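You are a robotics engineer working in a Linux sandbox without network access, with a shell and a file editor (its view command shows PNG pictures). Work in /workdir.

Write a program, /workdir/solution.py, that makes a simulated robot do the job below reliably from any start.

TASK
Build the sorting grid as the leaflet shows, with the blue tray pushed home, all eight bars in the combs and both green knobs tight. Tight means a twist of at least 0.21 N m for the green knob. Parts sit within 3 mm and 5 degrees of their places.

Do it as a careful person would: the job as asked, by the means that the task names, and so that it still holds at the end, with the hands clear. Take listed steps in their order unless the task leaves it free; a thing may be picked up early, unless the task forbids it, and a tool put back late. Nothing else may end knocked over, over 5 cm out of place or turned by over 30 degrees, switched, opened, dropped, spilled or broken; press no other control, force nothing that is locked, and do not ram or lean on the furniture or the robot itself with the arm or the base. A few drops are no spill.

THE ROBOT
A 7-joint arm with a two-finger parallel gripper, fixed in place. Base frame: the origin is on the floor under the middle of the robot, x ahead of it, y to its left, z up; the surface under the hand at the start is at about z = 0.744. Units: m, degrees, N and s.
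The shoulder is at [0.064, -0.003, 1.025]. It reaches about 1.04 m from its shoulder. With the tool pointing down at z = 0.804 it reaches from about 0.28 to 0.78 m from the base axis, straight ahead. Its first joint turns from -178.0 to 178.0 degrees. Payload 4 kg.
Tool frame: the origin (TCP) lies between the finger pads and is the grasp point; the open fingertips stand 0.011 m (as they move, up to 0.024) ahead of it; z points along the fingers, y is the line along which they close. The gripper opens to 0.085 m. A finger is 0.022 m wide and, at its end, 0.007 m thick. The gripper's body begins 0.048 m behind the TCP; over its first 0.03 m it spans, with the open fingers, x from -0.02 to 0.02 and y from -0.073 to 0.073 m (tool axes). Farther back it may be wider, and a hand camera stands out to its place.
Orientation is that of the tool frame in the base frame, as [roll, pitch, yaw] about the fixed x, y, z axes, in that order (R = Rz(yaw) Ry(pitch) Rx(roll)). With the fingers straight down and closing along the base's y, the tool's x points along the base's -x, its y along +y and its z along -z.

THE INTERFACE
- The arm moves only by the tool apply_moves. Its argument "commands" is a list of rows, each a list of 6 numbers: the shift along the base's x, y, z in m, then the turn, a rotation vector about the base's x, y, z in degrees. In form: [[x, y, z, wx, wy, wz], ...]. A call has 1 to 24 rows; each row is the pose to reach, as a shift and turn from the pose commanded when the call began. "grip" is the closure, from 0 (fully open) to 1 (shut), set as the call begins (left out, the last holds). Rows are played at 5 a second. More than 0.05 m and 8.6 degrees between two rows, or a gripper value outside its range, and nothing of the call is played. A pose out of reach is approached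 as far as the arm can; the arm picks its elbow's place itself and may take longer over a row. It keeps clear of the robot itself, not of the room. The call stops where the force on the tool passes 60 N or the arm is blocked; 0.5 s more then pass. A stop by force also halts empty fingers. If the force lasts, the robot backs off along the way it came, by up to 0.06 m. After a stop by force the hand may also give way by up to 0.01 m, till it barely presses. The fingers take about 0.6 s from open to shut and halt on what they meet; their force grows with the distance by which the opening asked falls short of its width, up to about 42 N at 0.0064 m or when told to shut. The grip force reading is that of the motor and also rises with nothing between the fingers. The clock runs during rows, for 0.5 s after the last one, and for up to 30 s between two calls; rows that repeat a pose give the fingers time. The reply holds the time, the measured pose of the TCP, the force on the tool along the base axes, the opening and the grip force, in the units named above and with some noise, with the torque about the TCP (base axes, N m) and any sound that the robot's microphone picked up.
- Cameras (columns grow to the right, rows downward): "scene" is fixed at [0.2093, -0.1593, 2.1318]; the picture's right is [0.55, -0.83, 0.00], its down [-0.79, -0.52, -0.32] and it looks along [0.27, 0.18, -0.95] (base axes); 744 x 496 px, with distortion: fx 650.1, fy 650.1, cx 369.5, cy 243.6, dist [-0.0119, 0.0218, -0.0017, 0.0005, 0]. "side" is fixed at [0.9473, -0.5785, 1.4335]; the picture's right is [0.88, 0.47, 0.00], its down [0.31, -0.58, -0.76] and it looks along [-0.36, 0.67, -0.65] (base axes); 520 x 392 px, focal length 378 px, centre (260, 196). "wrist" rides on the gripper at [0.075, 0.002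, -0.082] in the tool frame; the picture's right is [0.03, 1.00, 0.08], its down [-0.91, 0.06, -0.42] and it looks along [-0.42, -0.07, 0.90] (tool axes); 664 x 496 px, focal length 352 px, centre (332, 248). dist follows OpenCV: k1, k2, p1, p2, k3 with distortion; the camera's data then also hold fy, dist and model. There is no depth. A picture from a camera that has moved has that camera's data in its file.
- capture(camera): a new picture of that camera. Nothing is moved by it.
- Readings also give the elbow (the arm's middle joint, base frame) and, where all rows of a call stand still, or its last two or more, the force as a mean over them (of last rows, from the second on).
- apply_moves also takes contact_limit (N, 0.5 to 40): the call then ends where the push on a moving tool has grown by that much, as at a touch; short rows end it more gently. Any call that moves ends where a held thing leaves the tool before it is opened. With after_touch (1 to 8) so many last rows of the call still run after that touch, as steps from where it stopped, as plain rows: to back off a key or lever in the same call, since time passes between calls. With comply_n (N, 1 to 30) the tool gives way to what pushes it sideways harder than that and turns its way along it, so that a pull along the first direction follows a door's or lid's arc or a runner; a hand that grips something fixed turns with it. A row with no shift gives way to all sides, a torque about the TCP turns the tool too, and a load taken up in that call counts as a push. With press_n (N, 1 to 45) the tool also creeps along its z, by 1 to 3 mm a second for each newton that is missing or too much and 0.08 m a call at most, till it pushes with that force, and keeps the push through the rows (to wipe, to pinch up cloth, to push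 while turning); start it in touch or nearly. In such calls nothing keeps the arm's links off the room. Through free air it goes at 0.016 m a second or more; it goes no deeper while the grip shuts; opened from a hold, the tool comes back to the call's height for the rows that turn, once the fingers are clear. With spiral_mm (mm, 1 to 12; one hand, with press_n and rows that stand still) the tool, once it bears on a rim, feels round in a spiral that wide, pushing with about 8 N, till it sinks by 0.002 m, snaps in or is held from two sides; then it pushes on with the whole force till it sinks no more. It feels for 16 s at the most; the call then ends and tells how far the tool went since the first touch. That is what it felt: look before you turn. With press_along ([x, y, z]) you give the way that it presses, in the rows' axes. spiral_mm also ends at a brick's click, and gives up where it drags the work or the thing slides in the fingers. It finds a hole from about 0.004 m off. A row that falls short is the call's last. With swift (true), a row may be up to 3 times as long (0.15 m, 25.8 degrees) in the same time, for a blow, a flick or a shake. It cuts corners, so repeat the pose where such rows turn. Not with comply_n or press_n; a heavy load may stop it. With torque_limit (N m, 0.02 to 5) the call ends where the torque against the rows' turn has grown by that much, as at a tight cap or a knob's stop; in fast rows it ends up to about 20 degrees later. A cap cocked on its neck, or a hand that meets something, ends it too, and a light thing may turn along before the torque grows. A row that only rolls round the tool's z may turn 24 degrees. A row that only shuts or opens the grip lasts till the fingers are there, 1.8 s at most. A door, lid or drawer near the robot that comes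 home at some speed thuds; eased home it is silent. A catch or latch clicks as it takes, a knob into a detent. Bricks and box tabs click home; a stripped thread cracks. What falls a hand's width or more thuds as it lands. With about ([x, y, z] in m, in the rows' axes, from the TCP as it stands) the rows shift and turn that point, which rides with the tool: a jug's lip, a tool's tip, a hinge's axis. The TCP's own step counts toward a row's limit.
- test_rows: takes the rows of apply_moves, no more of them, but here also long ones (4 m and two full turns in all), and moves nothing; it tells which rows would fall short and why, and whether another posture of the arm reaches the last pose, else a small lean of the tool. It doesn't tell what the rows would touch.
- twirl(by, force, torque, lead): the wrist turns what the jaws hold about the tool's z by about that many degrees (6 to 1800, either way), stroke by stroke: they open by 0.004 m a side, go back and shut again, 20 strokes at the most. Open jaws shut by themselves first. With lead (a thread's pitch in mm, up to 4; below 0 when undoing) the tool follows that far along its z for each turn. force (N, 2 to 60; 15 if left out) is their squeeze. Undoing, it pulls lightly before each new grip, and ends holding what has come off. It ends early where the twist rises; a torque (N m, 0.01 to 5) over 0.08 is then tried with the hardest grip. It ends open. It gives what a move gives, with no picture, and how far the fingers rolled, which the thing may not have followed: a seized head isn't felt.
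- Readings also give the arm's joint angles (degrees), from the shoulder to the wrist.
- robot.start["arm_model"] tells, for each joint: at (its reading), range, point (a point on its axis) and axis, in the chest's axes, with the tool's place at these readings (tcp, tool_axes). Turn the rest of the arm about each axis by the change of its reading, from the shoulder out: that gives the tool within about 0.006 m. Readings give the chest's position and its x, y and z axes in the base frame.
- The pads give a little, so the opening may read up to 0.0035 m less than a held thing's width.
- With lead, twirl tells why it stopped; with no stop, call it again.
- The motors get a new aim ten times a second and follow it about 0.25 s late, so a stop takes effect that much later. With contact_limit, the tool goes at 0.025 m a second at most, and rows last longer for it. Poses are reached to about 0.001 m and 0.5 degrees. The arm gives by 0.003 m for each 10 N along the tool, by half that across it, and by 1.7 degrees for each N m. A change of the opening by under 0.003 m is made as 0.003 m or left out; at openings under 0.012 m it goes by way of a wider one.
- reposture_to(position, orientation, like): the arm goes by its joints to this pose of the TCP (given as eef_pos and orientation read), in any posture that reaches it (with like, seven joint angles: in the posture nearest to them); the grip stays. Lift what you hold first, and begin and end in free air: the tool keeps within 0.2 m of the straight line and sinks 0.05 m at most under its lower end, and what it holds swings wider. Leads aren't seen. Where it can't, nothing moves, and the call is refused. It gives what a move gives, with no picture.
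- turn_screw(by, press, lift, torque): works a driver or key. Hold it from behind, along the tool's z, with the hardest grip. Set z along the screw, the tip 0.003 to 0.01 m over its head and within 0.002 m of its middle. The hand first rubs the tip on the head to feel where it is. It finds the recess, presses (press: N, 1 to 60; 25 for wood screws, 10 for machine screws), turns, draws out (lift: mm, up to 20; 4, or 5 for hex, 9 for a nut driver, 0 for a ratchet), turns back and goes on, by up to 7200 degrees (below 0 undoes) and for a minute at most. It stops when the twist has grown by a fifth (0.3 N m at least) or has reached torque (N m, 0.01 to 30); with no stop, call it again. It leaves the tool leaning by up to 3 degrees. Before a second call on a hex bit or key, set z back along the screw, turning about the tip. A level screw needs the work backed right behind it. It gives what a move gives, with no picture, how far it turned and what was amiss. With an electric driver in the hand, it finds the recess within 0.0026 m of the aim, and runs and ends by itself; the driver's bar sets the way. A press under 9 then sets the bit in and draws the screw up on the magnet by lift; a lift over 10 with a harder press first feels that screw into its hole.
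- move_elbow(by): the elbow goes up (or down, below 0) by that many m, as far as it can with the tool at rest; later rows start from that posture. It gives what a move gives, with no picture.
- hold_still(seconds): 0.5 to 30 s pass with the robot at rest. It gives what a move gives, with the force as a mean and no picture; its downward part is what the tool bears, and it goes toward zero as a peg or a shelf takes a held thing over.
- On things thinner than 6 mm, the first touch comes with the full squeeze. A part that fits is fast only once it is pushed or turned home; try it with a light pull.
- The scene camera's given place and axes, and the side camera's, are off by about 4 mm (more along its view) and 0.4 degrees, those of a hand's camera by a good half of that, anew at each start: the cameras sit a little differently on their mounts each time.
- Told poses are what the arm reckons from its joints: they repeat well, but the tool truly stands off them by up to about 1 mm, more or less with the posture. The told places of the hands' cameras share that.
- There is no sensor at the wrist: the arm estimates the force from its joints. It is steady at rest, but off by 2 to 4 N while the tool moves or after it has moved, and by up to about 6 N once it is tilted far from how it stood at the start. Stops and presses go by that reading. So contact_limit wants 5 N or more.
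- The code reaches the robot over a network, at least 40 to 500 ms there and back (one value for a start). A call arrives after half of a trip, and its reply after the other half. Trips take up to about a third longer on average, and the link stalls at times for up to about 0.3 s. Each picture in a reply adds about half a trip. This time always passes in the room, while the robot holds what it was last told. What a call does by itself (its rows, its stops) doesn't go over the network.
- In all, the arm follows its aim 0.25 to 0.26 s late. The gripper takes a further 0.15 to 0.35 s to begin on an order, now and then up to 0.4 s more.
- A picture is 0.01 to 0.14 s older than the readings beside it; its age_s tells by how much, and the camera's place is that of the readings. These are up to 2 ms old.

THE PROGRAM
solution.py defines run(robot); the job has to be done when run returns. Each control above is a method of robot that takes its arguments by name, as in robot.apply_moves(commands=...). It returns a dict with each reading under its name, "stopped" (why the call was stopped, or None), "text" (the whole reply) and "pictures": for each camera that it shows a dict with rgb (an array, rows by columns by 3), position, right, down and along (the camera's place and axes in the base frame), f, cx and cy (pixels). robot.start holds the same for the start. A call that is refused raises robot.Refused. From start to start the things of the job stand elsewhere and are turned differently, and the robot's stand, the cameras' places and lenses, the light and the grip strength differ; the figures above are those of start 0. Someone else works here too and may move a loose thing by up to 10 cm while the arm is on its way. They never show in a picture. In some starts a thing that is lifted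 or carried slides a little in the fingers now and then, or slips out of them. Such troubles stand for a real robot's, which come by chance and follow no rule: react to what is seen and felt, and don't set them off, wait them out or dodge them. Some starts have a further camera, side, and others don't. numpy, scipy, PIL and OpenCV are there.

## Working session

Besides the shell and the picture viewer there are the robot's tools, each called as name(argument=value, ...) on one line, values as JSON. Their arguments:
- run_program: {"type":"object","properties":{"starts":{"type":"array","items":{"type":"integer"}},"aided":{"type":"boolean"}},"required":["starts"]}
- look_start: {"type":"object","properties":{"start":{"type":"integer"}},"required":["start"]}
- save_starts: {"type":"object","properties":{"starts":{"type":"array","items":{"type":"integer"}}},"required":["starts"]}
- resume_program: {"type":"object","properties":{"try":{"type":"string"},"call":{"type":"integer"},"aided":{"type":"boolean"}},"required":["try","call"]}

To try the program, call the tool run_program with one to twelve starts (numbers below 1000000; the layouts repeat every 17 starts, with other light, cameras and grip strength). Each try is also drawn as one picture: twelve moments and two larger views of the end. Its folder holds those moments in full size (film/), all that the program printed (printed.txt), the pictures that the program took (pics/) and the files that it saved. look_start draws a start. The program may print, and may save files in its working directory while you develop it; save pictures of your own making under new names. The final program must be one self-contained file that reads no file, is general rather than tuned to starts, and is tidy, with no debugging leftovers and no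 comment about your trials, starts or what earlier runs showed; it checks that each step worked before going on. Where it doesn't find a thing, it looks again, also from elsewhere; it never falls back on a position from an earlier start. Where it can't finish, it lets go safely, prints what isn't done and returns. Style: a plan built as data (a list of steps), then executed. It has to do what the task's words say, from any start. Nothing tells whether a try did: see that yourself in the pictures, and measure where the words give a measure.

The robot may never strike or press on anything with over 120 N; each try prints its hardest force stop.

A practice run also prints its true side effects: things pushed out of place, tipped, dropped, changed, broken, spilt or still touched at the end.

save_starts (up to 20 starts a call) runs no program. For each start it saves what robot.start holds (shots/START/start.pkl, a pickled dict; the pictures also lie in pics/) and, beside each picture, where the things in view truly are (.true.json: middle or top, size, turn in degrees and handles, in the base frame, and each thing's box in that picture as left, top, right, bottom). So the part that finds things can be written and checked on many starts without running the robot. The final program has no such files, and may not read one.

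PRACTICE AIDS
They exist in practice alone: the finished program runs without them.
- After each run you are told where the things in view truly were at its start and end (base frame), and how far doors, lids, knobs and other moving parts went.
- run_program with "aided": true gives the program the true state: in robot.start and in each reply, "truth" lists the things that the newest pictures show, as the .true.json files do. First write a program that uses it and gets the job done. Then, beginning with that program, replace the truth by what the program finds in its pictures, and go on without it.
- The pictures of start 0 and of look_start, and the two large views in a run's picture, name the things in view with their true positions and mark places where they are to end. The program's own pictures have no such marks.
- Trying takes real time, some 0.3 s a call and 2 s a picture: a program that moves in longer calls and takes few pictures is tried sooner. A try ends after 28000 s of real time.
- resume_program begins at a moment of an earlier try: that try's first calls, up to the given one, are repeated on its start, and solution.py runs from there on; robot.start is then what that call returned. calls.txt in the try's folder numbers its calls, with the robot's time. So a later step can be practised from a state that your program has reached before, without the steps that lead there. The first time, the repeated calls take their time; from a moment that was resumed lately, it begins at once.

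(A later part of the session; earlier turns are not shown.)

```bash
cd /workdir && ls && wc -l src/*.py && cat src/10_base.py src/20_shapes.py src/22_models.py
```

```text
__pycache__
dev
ev.sh
lg.sh
mk.sh
par.sh
pics
rep.py
runs
shots
show.py
solution.py
src
start0
truth.py
v
  114 src/10_base.py
   59 src/20_shapes.py
  119 src/22_models.py
  278 src/30_view.py
  309 src/34_find.py
  120 src/40_arm.py
   98 src/50_bench.py
  217 src/55_scout.py
  107 src/60_grasp.py
  154 src/70_hands.py
  296 src/80_job.py
 1871 total
"""Builds the sorting grid: frame, tray, two combs, eight bars, two clamp strips, two knobs.

The parts are found by colour and outline and then measured by fitting models of their edges to
several pictures. Each part is measured again in the hand, and once more after it is put in place.
"""
import collections
import copy
import functools
import itertools

import cv2
import numpy as np
from scipy import ndimage
from scipy.spatial import cKDTree
from scipy.spatial.transform import Rotation

MM = 0.001
X, Y, Z = np.eye(3)
TABLE_ABOUT = 0.74          # first guess only: the pictures tell the table's height
FULL_OPENING = 0.085


class Trouble(Exception):
    """A step did not work out."""


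# ---------------------------------------------------------------------------- geometry

def norm(v):
    return np.linalg.norm(v, axis=-1)


def unit(v):
    v = np.asarray(v, float)
    return v / (norm(v)[..., None] + 1e-12)


def level(v):
    """The horizontal part of a vector."""
    return np.asarray(v, float) * [1, 1, 0]


def heading(degrees):
    return np.array([np.cos(np.radians(degrees)), np.sin(np.radians(degrees)), 0.0])


def bearing(v):
    return np.degrees(np.arctan2(v[1], v[0]))


def wrap(degrees):
    return (degrees + 180) % 360 - 180


def angle_between(a, b):
    return np.degrees(np.arccos(np.clip(unit(a) @ unit(b), -1, 1)))


def rotation(vector):
    return cv2.Rodrigues(np.asarray(vector, float))[0]


def turn(axis, degrees):
    return rotation(unit(axis) * np.radians(degrees))


def rotation_vector(matrix):
    return Rotation.from_matrix(matrix).as_rotvec()


def axes(x, z):
    """Right-handed axes with this z, and x as near to the given one as can be."""
    z = unit(z)
    x = unit(x - z * (x @ z))
    return np.column_stack([x, np.cross(z, x), z])


class Pose:
    """A place and axes. pose @ pose chains them, pose @ points carries points out of the pose's frame."""

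    def __init__(self, p=(0, 0, 0), R=np.eye(3)):
        self.p, self.R = np.array(p, float), np.array(R, float)
        self.x, self.y, self.z = self.R.T

    def __matmul__(self, other):
        if isinstance(other, Pose):
            return Pose(self.R @ other.p + self.p, self.R @ other.R)
        return np.asarray(other, float) @ self.R.T + self.p

    def __add__(self, shift):
        return Pose(self.p + shift, self.R)

    def inverse(self):
        return Pose(-self.R.T @ self.p, self.R.T)

    def local(self, points):
        return (points - self.p) @ self.R

    def nudged(self, twist):
        """Shifted and turned in its own axes."""
        return self @ Pose(twist[:3], rotation(twist[3:]))

    def twist_to(self, other):
        return np.r_[self.local(other.p), rotation_vector(self.R.T @ other.R)]

    def gap(self, other):
        """Distance and angle (degrees) to another pose."""
        twist = self.twist_to(other)
        return norm(twist[:3]), np.degrees(norm(twist[3:]))


def upright(p, yaw):
    return Pose(p, turn(Z, yaw))


# ---------------------------------------------------------------------------- models of the things

class Shape:
    """Solid boxes and samples along the visible edges. Built in mm, kept in m.

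    An edge sample is: point, half of its stretch (a vector), and a radius. With a radius, the edge
    is the outline of a cylinder about the point, which depends on where the camera is.
    """

    def __init__(self, boxes=(), edges=(), bulk=(), step=9.0):
        boxes = np.array(boxes, float).reshape(-1, 3, 2)
        boxes.sort(axis=2)
        samples = [creases(box, boxes, step) for box in boxes] + list(edges)
        self.edges = np.vstack(samples or [np.zeros((0, 7))]) * MM
        self.boxes = np.sort(np.vstack([boxes, np.reshape(bulk, (-1, 3, 2))]), axis=2) * MM

    def skin(self):
        """Points all over the boxes' faces."""
        found = []
        for box in self.boxes:
            ticks = [np.linspace(low, high, int((high - low) / (4 * MM)) + 2) for low, high in box]
            grid = np.stack(np.meshgrid(*ticks), -1).reshape(-1, 3)
            found.append(grid[(grid[..., None] == box).any((1, 2))])
        return np.vstack(found)


def line(a, b, count, radius=0.0):
    a, b = np.array(a, float), np.array(b, float)
    points = a + np.outer((np.arange(count) + 0.5) / count, b - a)
    return np.column_stack([points, np.tile((b - a) * 0.4 / count, (count, 1)), np.full(count, radius)])


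def ring(centre, radius, count=12):
    way = np.array([heading(a) for a in np.arange(count) * 360 / count])
    return np.column_stack([centre + radius * way, np.cross(Z, way) * radius * 1.5 / count, np.zeros(count)])


def rod(a, b, radius, count):
    return np.vstack([line(a, b, count, radius), line(a, b, count, -radius)])


def creases(box, boxes, step):
    """Samples on those edges of a box that are still edges of all the boxes together."""
    found = []
    for along in range(3):
        u, v = (along + 1) % 3, (along + 2) % 3
        around = np.array([np.eye(3)[u] * i + np.eye(3)[v] * j for i in (-0.1, 0.1) for j in (-0.1, 0.1)])
        for i, j in itertools.product((0, 1), repeat=2):
            ends = np.zeros((2, 3))
            ends[:, along], ends[:, u], ends[:, v] = box[along], box[u, i], box[v, j]
            samples = line(*ends, max(1, round(np.ptp(box[along]) / step)))
            probes = samples[:, None, None, :3] + around[:, None]
            filled = ((probes > boxes[..., 0]) & (probes < boxes[..., 1])).all(3).any(2).sum(1)
            found.append(samples[filled % 2 == 1])
    return np.vstack(found)


PINS, PIN_ROW, PITCH = 50.05, 86.05, 17.0                   # mm, like all measures of the models
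FLOOR_TOP, BLOCK_TOP, RAIL_TOP, STUD_TOP = 7.8, 47.3, 65.2, 82.6
FRAME_WIDE, FRAME_DEEP, BLOCK_INSIDE, WALL_INSIDE = 96.75, 80.85, 60.45, 73.5
TRAY_WIDE, TRAY_DEEP, TRAY_TOP, HANDLE_END = 58.3, 75.65, 36.3, 103.5
BAR_END, BAR_RADIUS = 73.0, 6.0


def both(low, high):
    return (low, high), (-low, -high)


def frame_shape():
    """The opening is at -y. The side blocks, each with a stud between two pins, are at +x and -x."""
    w, d = FRAME_WIDE, FRAME_DEEP
    boxes = [(-w, w, -d, d, 2.2, FLOOR_TOP), (-w, w, -d, -WALL_INSIDE, BLOCK_TOP, RAIL_TOP),
             (-w, w, WALL_INSIDE, d, FLOOR_TOP, RAIL_TOP)]
    boxes += [(*x, -d, d, FLOOR_TOP, BLOCK_TOP) for x in both(BLOCK_INSIDE, w)]
    edges, bulk = [], []
    for x in (-PIN_ROW, PIN_ROW):
        for y, radius, top in ((-PINS, 2.25, 73.0), (0, 3.1, STUD_TOP), (PINS, 2.25, 73.0)):
            edges += [rod((x, y, BLOCK_TOP), (x, y, top), radius, 4), ring((x, y, top), radius, 8)]
            bulk.append((x - 1.5, x + 1.5, y - 1.5, y + 1.5, BLOCK_TOP, top))
    return Shape(boxes, edges, bulk)


def tray_shape():
    """The handle is at -y."""
    half = np.array([TRAY_WIDE, TRAY_DEEP])
    corners = np.array([(-1, -1), (1, -1), (1, 1), (-1, 1)])
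    edges = [rod((*c * (half - 2), 4), (*c * (half - 2), TRAY_TOP - 3), 2, 3) for c in corners]
    for a, b in zip(corners, np.roll(corners, 1, 0)):
        for inset, z, radius in ((1.25, TRAY_TOP - 1.25, 1.25), (1.25, 1.2, 1.25), (2.5, 2.25, 0)):
            ends = (*(0.96 * a + 0.04 * b) * (half - inset), z), (*(0.04 * a + 0.96 * b) * (half - inset), z)
            edges.append(rod(*ends, radius, 11) if radius else line(*ends, 8))
    w, d = half - 1
    bulk = [(-w + 0.5, w - 0.5, -d + 0.5, d - 0.5, 0.5, 1)]
    bulk += [(*x, -d, d, 1, TRAY_TOP - 1.25) for x in both(w - 0.5, w)]
    bulk += [(-w, w, *y, 1, TRAY_TOP - 1.25) for y in both(d - 0.5, d)]
    return Shape([(-7.35, 7.35, -HANDLE_END, 1 - TRAY_DEEP, 8, 30.85)], edges, bulk)


def holes(top):
    return [ring((x, 0, top), radius, 16) for x, radius in ((-PINS, 3.25), (0, 4.35), (PINS, 3.25))]


def comb_shape():
    """The holes lie on the x axis and the slots open towards +y."""
    teeth = [(k * PITCH - 1.6, k * PITCH + 1.6, 11, 26.1, 4.7, 16) for k in range(-4, 5)]
    roots = [line((x, 11, 4.7), (x, 26.1, 4.7), 1) for tooth in teeth for x in tooth[:2]][1:-1]
    return Shape([(-71.4, 71.4, -10.8, 11, 0, 17.2), (-71.4, 71.4, 11, 26.1, 0, 4.7)], holes(17.2) + roots, teeth, 6)


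def knob_shape():
    edges = [ring((0, 0, 20.5), 14.6, 10), ring((0, 0, 10), 14.6, 10), rod((0, 0, 11), (0, 0, 20), 15, 1)]
    bulk = [(-x, x, -y, y, 10, 20.5) for x, y in ((13.9, 4.4), (10.3, 10.3), (4.4, 13.9))]
    return Shape((), edges, bulk + [(-7, 7, -7, 7, 0, 10)])


def bar_shape(along):
    """The bar lies along x. Its ends are given for a camera that looks from +z."""
    edges = [along]
    for x, angle in itertools.product((-BAR_END, BAR_END), (50, 77, 103, 130, -65, -90, -115)):
        y, z, _ = heading(angle) * (BAR_RADIUS - 0.3)
        edges.append(line((x, y + z / 6, z - y / 6), (x, y - z / 6, z + y / 6), 1))
    return Shape((), edges, [(-BAR_END, BAR_END, -y, y, -z, z) for y, z in ((5.7, 2), (4.3, 4.3), (2, 5.4))])


def rack_shape():
    rails = both(41, 51)
    return Shape([(-78.5, 78.5, -59, 59, 0, 6)], [line((-78, y, 6), (78, y, 6), 9) for y in np.ravel(rails)],
                 [(-78.5, 78.5, *y, 6, 16) for y in rails]
                 + [(x + d - 1.5, x + d + 1.5, *y, 16, 24) for y in rails for x in (-63, -21, 21, 63) for d in (-9, 9)])


SHAPES = {
    "frame": frame_shape(),
    "tray": tray_shape(),
    "comb": comb_shape(),
    "strip": Shape([(-71.55, 71.55, -11, 26, 0, 9.45)], holes(9.45)),
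    "bar": bar_shape(line((-68, 0, 0), (68, 0, 0), 14, BAR_RADIUS)),
    "knob": knob_shape(),
    "rack": rack_shape(),
    "stand": Shape(bulk=[(-90, 160, -135, 230, 735, 740)]),
    "lane": Shape(bulk=[(-63, 63, -250, -FRAME_DEEP, 9.5, 60), (-28, 28, -280, -250, 12, 60)]),
}
HELD_BAR = bar_shape(rod((-71, 0, 0), (71, 0, 0), BAR_RADIUS, 24))     # only so near do its flanks show sharply


def tip_ahead(opening):
    """How far the fingertips stand ahead of the TCP."""
    return np.sqrt(0.0575 ** 2 - (opening / 2 - 0.0057) ** 2) - 0.0331


@functools.lru_cache(64)
def hand_shape(opening, whole=False):
    """The gripper; the whole hand also has the camera and the wrist."""
    tip, half = tip_ahead(opening) / MM, opening / 2 / MM
    bulk = [(-38, 38, -38, 38, -150, -62)]
    for s in (-1, 1):
        bulk += [(-11, 11, s * half, s * (half + 7), tip - 38, tip),
                 (-8, 8, s * half, s * (half + 13), tip - 45, tip - 8),
                 (-19.5, 19.5, s * half, s * (half + 15), tip - 60, tip - 38)]
        for k in np.linspace(0, 1, 5):
            y, z = (half + 25.5) * (1 - k) + (56 + half / 7) * k, (tip - 51) * (1 - k) - (64 + 0.55 * half) * k
            x = 19.5 if k else 14
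            bulk.append((-x, x, s * half * (1 - k), s * (y + 7), z - 12, z + 7))
    if whole:
        bulk += [(38, 98, -22, 22, -110, -66), (-60, 75, -46, 46, -180, -105), (-47, 47, -47, 47, -350, -180)]
    return Shape(bulk=bulk)


def pads_shape(opening):
    """Those edges of the finger pads that the hand camera sees."""
    tip, edges = tip_ahead(opening) / MM, []
    for s in (-1, 1):
        inner, seam, outer = s * (opening / 2 / MM + np.array([0, 1.3, 6.6]))
        edges += [line((-6, inner, tip), (6, inner, tip), 8), line((10.9, seam, tip - 37), (10.9, outer, tip - 37), 3)]
        edges += [line((x, y, tip - 7), (x, y, tip - 33), 8) for x, y in ((-10.9, inner), (10.9, seam), (10.9, outer))]
    return Shape((), edges)
```

```bash
cd /workdir && cat src/30_view.py src/34_find.py
```

```text
# ---------------------------------------------------------------------------- pictures

class Thing:
    """A model at a pose; size is its scale against the model's measures. Riders are the parts built onto it."""

    def __init__(self, kind, pose, size=1.0, shape=None):
        self.kind, self.pose, self.size = kind, pose, size
        self.shape = shape or SHAPES[kind]
        self.match = self.trust = 0.0
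        self.riders = []

    def at(self, pose):
        return Thing(self.kind, pose, self.size, self.shape)

    def move(self, pose):
        for rider in self.riders:
            rider.pose = pose @ self.pose.inverse() @ rider.pose
        self.pose = pose

    def point(self, *mm):
        return self.pose @ (np.array(mm, float) * MM * self.size)

    def boxes(self):
        return self.shape.boxes * self.size

    def corners(self):
        return self.pose @ np.array([c for box in self.boxes() for c in itertools.product(*box)])

    def middle(self):
        return self.pose @ ((self.boxes()[..., 0].min(0) + self.boxes()[..., 1].max(0)) / 2)

    def radius(self):
        return norm(np.abs(self.shape.boxes).max(axis=(0, 2))) * self.size

    def skin(self):
        return self.pose @ (self.shape.skin * self.size)

    def gap(self, points, enough=0.01):
        """How far the nearest of the points is from the thing (below 0: inside it), up to enough."""
        boxes, points = self.boxes(), self.pose.local(points)
        points = points[((points > boxes[..., 0].min(0) - enough) & (points < boxes[..., 1].max(0) + enough)).all(1), None]
        return np.maximum(boxes[..., 0] - points, points - boxes[..., 1]).max(2).min(initial=enough)

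    def hides(self, points, eye, margin):
        """Which points lie behind the thing, grown by the margin, as seen from the eye."""
        start = self.pose.local(points)
        way = self.pose.local(eye) - start
        hidden = np.zeros(len(points), bool)
        near = norm(np.cross(start, unit(way))) < self.radius() + 2 * abs(margin)
        if near.any():
            start, way = start[near, None], way[near, None] + 1e-12
            boxes = self.boxes()
            a, b = (boxes[..., 0] - margin - start) / way, (boxes[..., 1] + margin - start) / way
            enter, leave = np.minimum(a, b).max(2), np.maximum(a, b).min(2)
            hidden[near] = ((enter < leave) & (leave > 0) & (enter < 1)).any(1)
        return hidden


class Mount:
    """How far a camera truly sits from where it is said to be, as a twist in its own axes."""

    def __init__(self, shift, degrees):
        self.twist = np.zeros(6)
        self.spread = np.r_[shift, shift, 2 * shift, np.radians([degrees] * 3)]


class View:
    """A picture with its camera. tool and hand tell where the gripper was when it was taken."""

    def __init__(self, picture, mount, tool=None, opening=None):
        self.rgb = np.asarray(picture["rgb"], np.float32)
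        frame = np.column_stack([picture["right"], picture["down"], picture["along"]])
        self.told = Pose(picture["position"], Rotation.from_matrix(frame).as_matrix())
        self.focal = np.array([picture["f"], picture.get("fy") or picture["f"]])
        self.centre = np.array([picture["cx"], picture["cy"]]) - 0.5
        self.distortion = picture.get("dist")
        self.mount, self.sway = mount, np.zeros(6)
        self.tool, self.opening = tool, opening
        self.covers = [] if tool is None else [Thing("hand", tool, shape=hand_shape(opening))]
        self.update()

    def update(self):
        self.pose = self.told.nudged(self.mount.twist + self.sway)

    def project(self, points):
        local = self.pose.local(points)
        flat = local[..., :2] / np.maximum(local[..., 2:], 1e-3)
        if self.distortion is not None:
            k1, k2, p1, p2, k3 = self.distortion[:5]
            x, y = flat[..., 0], flat[..., 1]
            r2 = np.minimum(x * x + y * y, 1.5)
            gain = 1 + r2 * (k1 + r2 * (k2 + r2 * k3))
            flat = np.stack([x * gain + 2 * p1 * x * y + p2 * (r2 + 2 * x * x),
                             y * gain + 2 * p2 * x * y + p1 * (r2 + 2 * y * y)], -1)
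        return flat * self.focal + self.centre

    def inside(self, pixels, border=3):
        return ((pixels > border) & (pixels < np.array(self.rgb.shape[1::-1]) - 1 - border)).all(-1)

    def sees(self, points, others=(), margin=1 * MM):
        seen = self.inside(self.project(points))
        for thing in (*self.covers, *others):
            if seen.any():
                seen[seen] = ~thing.hides(points[seen], self.pose.p, margin)
        return seen

    def sample(self, pixels, image=None):
        """The picture's values at these pixels, of any array shape."""
        image = self.rgb if image is None else image
        grid = np.clip(pixels, -9, 9999).astype(np.float32).reshape(len(pixels), -1, 2)
        values = cv2.remap(image, grid, None, cv2.INTER_LINEAR, borderMode=cv2.BORDER_REPLICATE)
        return values.reshape(pixels.shape[:-1] + image.shape[2:])


# ---------------------------------------------------------------------------- fitting models to pictures

class Trace:
    """The edges of one thing in one picture: for each sample, the steps in colour found across it."""

    PEAKS = 4

    def __init__(self, thing, view, others, reach):
        self.thing, self.view, self.edges = thing, view, thing.shape.edges
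        self.shiny, body = thing.shape is SHAPES["bar"], thing
        if thing.kind == "bar":
            facing = axes(X, thing.pose.local(view.pose.p) * [0, 1, 1])
            body = thing.at(thing.pose @ Pose(R=facing))
            self.edges = np.hstack([self.edges[:, :3] @ facing.T, self.edges[:, 3:6] @ facing.T, self.edges[:, 6:]])
        points = self.points()
        if thing.kind == "pads":
            seen = view.inside(view.project(points))
        else:
            seen = view.sees(points, [other for other in others if other is not thing], 0.0)
            outside = seen & ((self.edges[:, 6] == 0) | (thing.kind != "bar"))
            if outside.any():
                seen[outside] = ~body.hides(points[outside], view.pose.p, -0.15 * MM)
        pixels = view.project(points)
        stretch = view.project(points + self.edges[:, 3:6] * thing.size @ thing.pose.R.T) - pixels
        seen &= norm(stretch) > 0.25
        self.edges, points, pixels, stretch = self.edges[seen], points[seen], pixels[seen], stretch[seen]
        if len(self.edges):
            self.normal = unit(stretch)[:, ::-1] * [1, -1]
            self.where = points
            self.flank = norm(self.slopes()) * self.edges[:, 6] * thing.size * self.shiny
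            self.find_steps(pixels, stretch, reach)

    def points(self):
        edges = self.edges * self.thing.size
        points = self.thing.pose @ edges[:, :3]
        if self.shiny:
            points += 0.45 * edges[:, 6:] * Z
        elif edges[:, 6].any():
            points += edges[:, 6:] * unit(np.cross(edges[:, 3:6] @ self.thing.pose.R.T, points - self.view.pose.p))
        return points

    def find_steps(self, pixels, stretch, reach):
        """A bar mirrors its surroundings, so the streak of light along its top stands in for its flanks."""
        across = np.arange(-reach - 1.5, reach + 1.6, 0.5)

        def profile(aside, order):
            grid = (pixels[:, None, None] + np.linspace(-1, 1, 7)[:, None] * stretch[:, None, None]
                    + (across + aside * self.flank[:, None])[..., None, None] * self.normal[:, None, None])
            colours = self.view.sample(grid).mean(2)
            return colours, ndimage.gaussian_filter1d(colours, 1.2 if order else 2.5, axis=1, order=order, mode="nearest")

        colours, change = profile(0, 1)
        slope = 2 * norm(change)
        contrast = slope / np.sqrt(colours.mean(2) + 15)
        streak = self.flank > 0
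        if streak.any():
            middle, *flanks = (np.log(profile(aside, 0)[1][streak].min(2) + 4) for aside in (0, -0.6, 0.6))
            slope[streak] = contrast[streak] = 5 * np.maximum(middle - np.maximum(*flanks), 0)
        left, middle, right = slope[:, :-2], slope[:, 1:-1], slope[:, 2:]
        contrast = contrast[:, 1:-1] * (middle > left) * (middle >= right)
        contrast *= middle / (ndimage.maximum_filter1d(middle, 11, axis=1) + 1e-6)
        where = across[1:-1] + 0.25 * (right - left) / np.maximum(2 * middle - left - right, 1e-6)
        best = np.argsort(-contrast, axis=1)[:, :self.PEAKS]
        contrast = np.take_along_axis(contrast, best, 1)
        self.strength = contrast ** 2 / (contrast ** 2 + 0.5)
        self.steps = np.take_along_axis(where, best, 1).clip(-99, 99) + (pixels * self.normal).sum(1)[:, None]

    def misses(self, blur):
        """For each sample, how far off (pixels) the likeliest step lies and how far to trust that."""
        self.where = self.points()
        off = self.steps - (self.view.project(self.where) * self.normal).sum(1)[:, None]
        weight = self.strength * np.exp(-0.5 * (off / blur) ** 2)
        total = weight.sum(1) + 1e-9
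        self.best = weight.max(1)
        return (weight * off).sum(1) / total, self.best * total / (total + 0.1)

    def slopes(self):
        """Pixels across the edge for each m that a sample moves, in the base frame."""
        local = self.view.pose.local(self.where)
        sideways = self.normal * self.view.focal / local[:, 2:]
        return np.column_stack([sideways, -(sideways * local[:, :2]).sum(1) / local[:, 2]]) @ self.view.pose.R.T


def twist_slopes(pose, points, slopes):
    slopes = slopes @ pose.R
    return np.hstack([slopes, np.cross(pose.local(points), slopes)])


def spread(shift, degrees):
    """How far a pose may stray from its first guess: mm along, and degrees about, its own axes."""
    return np.r_[np.broadcast_to(shift, 3) * MM, np.radians(np.broadcast_to(degrees, 3))]


LOOSE = spread(20, 20)
STANDING = spread(20, (0.01, 0.01, 20))
SLIDING = spread((20, 20, 0.3), (0.01, 0.01, 20))
SWAY = spread(0.25, 0.04)


def fit(things, views, others=(), freedom=LOOSE, blurs=(4, 2.5, 1.5, 1), resize=False, calibrate=False,
        fixed=(), pivot=None):
    """Moves the things till their edges lie on those in the pictures, and sets each one's match (0 to 1).

    With calibrate, the cameras' mounts and the things' common size are found too; fixed then lists pairs
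    of a thing that rides with the camera and its picture.
    """
    guesses = {thing: pivot or thing.pose for thing in things}
    pivots = dict(guesses)
    mounts = list({view.mount: None for view in views}) if calibrate else []
    owners = [*things, *mounts, *(views if calibrate else ())]
    column = {owner: np.arange(6) + 6 * i for i, owner in enumerate(owners)}
    count = 6 * len(owners) + 1
    carriers = {part: thing for thing in things for part in (thing, *thing.riders) if part is thing or part.kind in ("comb", "strip")}
    pairs = [*itertools.product(carriers, views), *fixed]
    for blur in blurs:
        traces = [Trace(thing, view, others, np.ceil(2.5 * blur + 1)) for thing, view in pairs]
        traces = [trace for trace in traces if len(trace.edges)]
        for _ in range(4):
            matrix, pull = np.zeros((count, count)), np.zeros(count)
            matrix[-1, -1] = 1e2
            for owner, at in column.items():
                if isinstance(owner, Thing):
                    strayed, allowed = guesses[owner].twist_to(pivots[owner]), freedom
                elif isinstance(owner, Mount):
                    strayed, allowed = owner.twist, owner.spread
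                else:
                    strayed, allowed = owner.sway, SWAY
                matrix[at, at] += allowed ** -2
                pull[at] -= strayed * allowed ** -2
            for trace in traces:
                thing, view = carriers.get(trace.thing), trace.view
                miss, weight = trace.misses(blur)
                slopes = trace.slopes()
                blocks = []
                if thing in column:
                    blocks.append((column[thing], twist_slopes(pivots[thing], trace.where, slopes)))
                if calibrate:
                    camera = -twist_slopes(view.pose, trace.where, slopes)
                    blocks += [(column[owner], camera) for owner in (view.mount, view) if owner in column]
                if resize and thing in column:
                    blocks.append(([count - 1], ((trace.where - thing.pose.p) * slopes).sum(1)[:, None]))
                at, rows = np.concatenate([b[0] for b in blocks]), np.hstack([b[1] for b in blocks])
                weighted = rows.T * weight / (0.7 * blur) ** 2
                matrix[np.ix_(at, at)] += weighted @ rows
                pull[at] += weighted @ miss
            change = np.linalg.solve(matrix, pull)
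            for owner, at in column.items():
                if isinstance(owner, Thing):
                    before, pivots[owner] = pivots[owner], pivots[owner].nudged(change[at])
                    owner.move(pivots[owner] @ before.inverse() @ owner.pose)
                    owner.size *= 1 + change[-1]
                elif isinstance(owner, Mount):
                    owner.twist += change[at]
                else:
                    owner.sway += change[at]
            if calibrate:
                for _, view in pairs:
                    view.update()
    for thing in things:
        found = [trace.best for trace in traces if carriers.get(trace.thing) is thing]
        thing.match = float(np.concatenate(found).sum() / (sum(map(len, found)) + 5)) if found else 0.0
    return traces



# ---------------------------------------------------------------------------- finding things

CELL = 2 * MM


def ramp(value, low, high):
    return np.clip((value - low) / (high - low), 0, 1)


def table_white(views):
    pixels = np.concatenate([view.rgb[::8, ::8].reshape(-1, 3) for view in views])
    return np.median(pixels[pixels.min(1) >= np.median(pixels.min(1))], axis=0)


def likeness(kind, rgb, white):
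    """How much a colour is that of this kind of thing."""
    logs = np.log((rgb + 4) / (white + 4))
    light = logs[..., 1]
    red, blue = logs[..., 0] - light, logs[..., 2] - light
    if kind == "frame":
        return ramp(light, -0.05, -0.35) * ramp(abs(red - blue), 0.3, 0.15) - 2 * ramp(red, 0.05, 0.18)
    if kind == "tray":
        return ramp(blue - red, 0.25, 0.55) * ramp(blue, 0.05, 0.2)
    if kind == "comb":
        return ramp(light, -0.35, -0.7) * ramp(abs(red - blue), 0.4, 0.2)
    if kind == "strip":
        return ramp(0.5 * light - blue - red, 0.15, 0.5) * ramp(red, -0.25, -0.1) * ramp(blue, -0.15, -0.4)
    if kind == "knob":
        return ramp(-red, 0.12, 0.35) * ramp(-blue, 0.05, 0.22)
    if kind == "bar":
        return logs.min(-1)
    return ramp(red - blue, 0.1, 0.3)


class TopView:
    """A square of the table as seen from straight above, put together from pictures."""

    def __init__(self, centre, half, cell=CELL):
        self.centre, self.cell, self.count = level(centre), cell, 8 * int(half / cell / 4)
        coarse = np.arange(1.5, self.count, 4)
        self.grid = self.place(np.stack(np.meshgrid(coarse, coarse), -1))

    def place(self, cells):
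        flat = (np.asarray(cells) - (self.count - 1) / 2) * self.cell
        return self.centre + np.concatenate([flat, 0 * flat[..., :1]], -1)

    def cells(self, points):
        return (points - self.centre)[..., :2] / self.cell + (self.count - 1) / 2

    def paint(self, image, thing, value):
        cv2.fillConvexPoly(image, cv2.convexHull(self.cells(thing.corners()).round().astype(np.int32)), value)

    def layer(self, view, z, others):
        """One picture on the level z: the window it covers, its values, and how steeply it looks down on them."""
        points = self.grid + z * Z
        pixels = view.project(points)
        steep = view.sees(points.reshape(-1, 3), others, 2 * MM).reshape(points.shape[:2]) * unit(view.pose.p - points)[..., 2]
        rows, columns = np.nonzero(steep > 0.55)
        if len(rows) < 9:
            return None
        coarse = np.s_[rows.min():rows.max() + 1, columns.min():columns.max() + 1]
        steep = ndimage.minimum_filter(steep, 3)
        pixels, steep = (cv2.resize(a[coarse].astype(np.float32), None, fx=4, fy=4) for a in (pixels, steep))
        return tuple(slice(4 * s.start, 4 * s.stop) for s in coarse), view.sample(pixels), steep

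    def colours(self, views, z, white, others=()):
        weight = np.full((self.count, self.count, 1), 1e-6, np.float32)
        total = weight * white
        for window, rgb, steep in filter(None, (self.layer(view, z, others) for view in views)):
            share = steep[..., None] ** 14
            total[window] += rgb * share
            weight[window] += share
        return total / weight

    def peaks(self, image, response, yaws, count, least):
        """The best places and yaws for a pattern. response scores the image turned so that the yaw runs along rows."""
        found, side = [], int(1.3 * self.count)
        for yaw in yaws:
            matrix = cv2.getRotationMatrix2D((self.count / 2, self.count / 2), float(yaw), 1)
            matrix[:, 2] += (side - self.count) / 2
            score = response(cv2.warpAffine(image.astype(np.float32), matrix, (side, side)))
            rows, columns = np.nonzero((score > least) & (score >= cv2.dilate(score, np.ones((7, 21), np.uint8))))
            for i in np.argsort(-score[rows, columns])[:count]:
                cell = cv2.invertAffineTransform(matrix) @ (columns[i], rows[i], 1)
                found.append((score[rows[i], columns[i]], upright(self.place(cell), yaw)))
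        return found


def mean_over(image, length, width):
    """Mean over a rectangle (m) about each cell."""
    return cv2.blur(image, (int(length / CELL) | 1, int(width / CELL) | 1))


def patch_response(length, width, rim):
    def response(image):
        inner, outer = length * width, (length + 2 * rim) * (width + 2 * rim)
        inside = mean_over(image, length, width)
        around = (mean_over(image, length + 2 * rim, width + 2 * rim) * outer - inside * inner) / (outer - inner)
        return inside - around
    return response


def tube_response(length):
    """A bright streak with a darker line on each side, all along the length."""
    def response(image):
        smooth = mean_over(image, 0.016, 0.006)
        flanks = np.minimum(mean_over(image, 0.016, CELL), smooth)
        streak = np.minimum(smooth - np.roll(flanks, 3, 0), smooth - np.roll(flanks, -3, 0))
        streak = streak / (np.abs(streak) + 0.08)
        return mean_over(streak, length, CELL) * 1.6 - 0.8 * mean_over(np.maximum(streak, 0), 1.35 * length, CELL)
    return response


# kind: height of the face that shows (mm), its length and width, and the yaw step of the search
PATCHES = {"frame": (35, 121, 141, 5), "tray": (22, 117, 151, 7.5), "comb": (20, 143, 35, 6), "strip": (22, 143, 37, 6),
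           "knob": (24, 25, 25, 180), "rack": (10, 157, 118, 6)}


def same_place(a, b):
    if a.kind == "bar":
        off = b.pose.p - a.pose.p
        return abs(off @ a.pose.x) < 0.1 and abs(off @ unit(np.cross(Z, a.pose.x))) < 0.01 and abs(a.pose.x @ b.pose.x) > 0.97
    off = level(b.middle() - a.middle()) @ a.pose.R
    return (np.abs(off[:2]) < 0.7 * MM * np.array(PATCHES[a.kind][1:3])).all()


def distinct(things):
    kept = []
    for thing in things:
        if not any(same_place(thing, other) for other in kept):
            kept.append(thing)
    return kept


def sightings(kind, views, area, table, size, white, count, others=()):
    """Rough poses of the things in the area that look most like this kind."""
    found = []
    if kind == "bar":
        for height in (6 * MM, 14 * MM, 22 * MM):
            image = likeness(kind, area.colours(views, table + height, white), white)
            peaks = area.peaks(image, tube_response(2 * BAR_END * MM * size), np.arange(0, 180, 3), count, 0.35)
            found += [(score, pose + (table + height) * Z) for score, pose in peaks]
    else:
        height, length, width, step = PATCHES[kind]
        image = likeness(kind, area.colours(views, table + height * MM, white), white)
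        for other in others if kind == "rack" else ():
            area.paint(image, other, 0.7 if other.kind == "bar" else 0.0)
        response = patch_response(length * MM * size, width * MM * size, 0.016)
        middle = level(Thing(kind, Pose(), size).middle()) * (kind in ("comb", "strip"))
        peaks = area.peaks(image, response, np.arange(0, 180, step), count, 0.25)
        found = [(score, pose @ Pose(table * Z - middle)) for score, pose in peaks]
    found.sort(key=lambda pair: -pair[0])
    return distinct([Thing(kind, pose, size) for _, pose in found[:40 * count]])[:count]


def best_views(thing, views, count):
    """The pictures that show the thing nearest and least hidden."""
    points = thing.corners()[::3]
    worth = [view.sees(points).mean() ** 2 / norm(view.pose.p - thing.pose.p) for view in views]
    return [views[i] for i in np.argsort(worth)[::-1][:count] if worth[i] > 0]


def freedom_of(thing):
    """How far a fit may move a thing that lies on the bench."""
    return {"bar": spread((15, 8, 8), (0.01, 7, 5)), "knob": spread(10, 0.01), "frame": STANDING,
            "rack": SLIDING}.get(thing.kind, spread(15, 8))


def ways_to_lie(rough, views, table):
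    """The poses that a thing may have, of which only the look from above is known."""
    if rough.kind == "bar":
        ray = max((unit(view.pose.p - rough.pose.p) for view in views), key=lambda way: way[2])
        return [(rough.pose + ray * (table + height * MM - rough.pose.p[2]) / ray[2]) @ Pose(R=turn(Y, pitch))
                for height, pitch in ((6, 0), (14, 0), (22, 0), (14, 6), (14, -6))]
    yaws = {"frame": (0, 90, 180, 270), "knob": (0,), "rack": (-2, 2)}.get(rough.kind, (0, 180))
    lifts = {"comb": (0, 8), "strip": (5, 16), "knob": (0, 8)}.get(rough.kind, (0,))
    middle = level(rough.pose.local(rough.middle())) * (rough.kind in ("comb", "strip"))
    return [rough.pose @ upright(middle + lift * MM * Z, yaw) @ Pose(-middle) for yaw in yaws for lift in lifts]


def sunk(thing, table):
    """How deep a thing would be in the table."""
    return max(0, table - thing.corners()[:, 2].min())


def best_fit(rough, poses, views, others, table):
    """Fits a thing from each of these poses, and returns the best."""
    tried = [rough.at(pose) for pose in poses]
    near = max(1, 0.4 / min(norm(view.pose.p - rough.pose.p) for view in views))
    blurs = (3 * near, 2 * near, 1.5, 1) if rough.kind in ("bar", "knob") else (6 * near, 3 * near, 2, 1)
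    for thing in tried:
        fit([thing], views, [other for other in others if other is not rough], freedom_of(thing), blurs)
    return max(tried, key=lambda thing: thing.match - 25 * sunk(thing, table))


def find_frame(views, area, white):
    """The frame, when neither its size nor the table's height is known."""
    tried = []
    for rough in sightings("frame", views, area, TABLE_ABOUT, 1.0, white, 2):
        shown = best_views(rough, views, 4)
        for pose, size in itertools.product(ways_to_lie(rough, shown, TABLE_ABOUT), (0.95, 1.05)):
            tried.append(Thing("frame", pose, size))
            fit(tried[-1:], shown, (), STANDING, (8, 5, 3, 2, 1.5), resize=True)
    best = max(tried, key=lambda thing: thing.match * (abs(thing.size - 1) < 0.15), default=None)
    if best is None or best.match < 0.4:
        raise Trouble("the frame is not to be seen")
    return best


def recognise(then, old_views, views, near, white):
    """The frame's rough pose in new pictures, from how it looked in old ones, when its pose was then."""
    z, area, patch = then.p[2] + 0.055, TopView(near, 0.3), TopView(then.p, 0.105)
    patch.grid = then @ (patch.grid - patch.centre) * [1, 1, 0]
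    pattern = patch.colours(old_views, z, white)[8:-8].astype(np.float32)

    def response(image):
        score = cv2.matchTemplate(image, pattern, cv2.TM_CCOEFF_NORMED)
        return np.pad(score, [(side // 2, side // 2 - 1) for side in pattern.shape[:2]])

    peaks = area.peaks(area.colours(views, z, white), response, np.arange(0, 360, 4), 1, -1)
    return max(peaks, key=lambda peak: peak[0])[1] + then.p[2] * Z


def sheen(bar, stations, views, others, white):
    """At places along a bar: how clearly its middle is brighter than both flanks, and how far its colour is from grey."""
    streaks, tints = [0.0], [1.0]
    for view in views:
        points = bar.pose @ np.outer(stations * MM * bar.size, X)
        points = points[view.sees(points, others, 0.0), None]
        if len(points):
            across = unit(np.cross(bar.pose.x, points - view.pose.p)) * BAR_RADIUS * MM * bar.size
            rgb = view.sample(view.project(points + across * np.linspace(-1.05, 1.05, 15)[:, None]))
            logs = np.log((rgb + 4) / (white + 4))
            light = logs.min(2)
            left, right = np.minimum.accumulate(light, 1), np.minimum.accumulate(light[:, ::-1], 1)[:, ::-1]
            streak = (light - np.maximum(left, right)).max(1)
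            streaks += list(streak ** 2 / (streak ** 2 + 0.15 ** 2))
            tints += list(np.ptp(logs[:, 3:-3].mean(1), axis=1))
    return np.mean(streaks), np.percentile(tints, 75)


def colour_at(kind, points, views, others, white):
    """The mean likeness of the colour seen at these points."""
    seen = [(view, points[view.sees(points, others, 0.0)]) for view in views]
    found = [likeness(kind, view.sample(view.project(shown)), white) for view, shown in seen if len(shown)]
    return np.concatenate(found).mean() if found else 0.0


def trust(thing, views, others, white):
    """How well the pictures bear out a thing at its pose: above 0 it is likely there, above 2 surely."""
    others, thing = [other for other in others if other is not thing], thing.at(thing.pose)
    traces = fit([thing], views, others, spread(0.01, 0.01), (1,))
    if not traces:
        return -9.0
    if thing.kind == "bar":
        edges, best = np.vstack([trace.edges for trace in traces]), np.concatenate([trace.best for trace in traces])
        ends = min(best[end].sum() / (end.sum() + 2) for end in ((edges[:, 6] == 0) & (side * edges[:, 0] > 0) for side in (-1, 1)))
        streak, tint = sheen(thing, np.linspace(-66, 66, 23), views, others, white)
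        beyond, _ = sheen(thing, np.r_[82:101:6, -100:-81:6], views, others, white)
        return 5 * ends + 9 * streak - 10 * tint - 10 * beyond - 6
    if thing.kind in ("frame", "rack"):
        return 10 * thing.match - 3.5
    low, high = thing.boxes()[..., 0].min(0), thing.boxes()[..., 1].max(0)
    ring_of = np.array([heading(a) / np.abs(heading(a)).max() for a in range(0, 360, 15)])
    inside, outside = (colour_at(thing.kind, thing.pose @ ((low + high) / 2 + 0.2 * high * Z + ring_of * half), views, others, white)
                       for half in (0.3 * (high - low), 0.5 * (high - low) + 0.01))
    return 10 * thing.match + 8 * (inside - outside) - {"tray": 9.5, "knob": 10}.get(thing.kind, 11)


def landmarks(views):
    """Points in space that several pictures agree on."""
    finder, matcher = cv2.SIFT_create(2500, contrastThreshold=0.02), cv2.BFMatcher(crossCheck=True)
    marks, found = [], [np.zeros((0, 3))]
    for view in views:
        keys, looks = finder.detectAndCompute(view.rgb.min(2).astype(np.uint8), None)
        if keys:
            flat = (np.array([key.pt for key in keys]) - view.centre) / view.focal
            marks.append((view.pose.p, unit(np.column_stack([flat, np.ones(len(flat))]) @ view.pose.R.T), looks))
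    for (eye, rays, looks), (other_eye, other_rays, other_looks) in itertools.combinations(marks, 2):
        base = other_eye - eye
        if 0.08 < norm(base) < 0.45:
            pairs = np.array([(m.queryIdx, m.trainIdx) for m in matcher.match(looks, other_looks) if m.distance < 250], int)
            a, b = rays[pairs.reshape(-1, 2)[:, 0]], other_rays[pairs.reshape(-1, 2)[:, 1]]
            normal = np.cross(a, b)
            depth = (np.cross(base, b) * normal).sum(1) / (norm(normal) ** 2 + 1e-12)
            found.append((eye + a * depth[:, None])[(np.abs(unit(normal) @ base) < 2 * MM) & (depth > 0.1) & (norm(normal) > 0.15)])
    points = np.vstack(found)
    return points[cKDTree(points).query_ball_point(points, 0.02, return_length=True) >= 3]


def leaning_sheets(points, table):
    """Slabs for the leaflets, which stand in a row on one slope; points are landmarks over the table."""
    if len(points) < 8:
        return []
    a, b, c = points[np.random.default_rng(0).integers(len(points), size=(3, 500))]
    normals = unit(np.cross(b - a, c - a))
    on = (np.abs(points @ normals.T - (a * normals).sum(1)) < 4 * MM) * (np.abs(np.abs(normals[:, 2]) - 0.5) < 0.25)
    points = points[on[:, on.sum(0).argmax()]]
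    if len(points) < 8:
        return []
    normal = np.linalg.svd(points - points.mean(0), full_matrices=False)[2][2]
    normal *= np.sign(normal[2])
    slope = Pose(points.mean(0), axes(np.cross(Z, normal), normal))
    slope += slope.y * (table - slope.p[2]) / slope.y[2]
    across = np.sort(slope.local(points)[:, 0]) / MM
    runs = [run for run in np.split(across, np.nonzero(np.diff(across) > 90)[0] + 1) if len(run) > 4]
    return [Thing("leaflet", slope, shape=Shape(bulk=[(run[0] - 30, run[-1] + 30, 0, 320, -1, 0)])) for run in runs]
```

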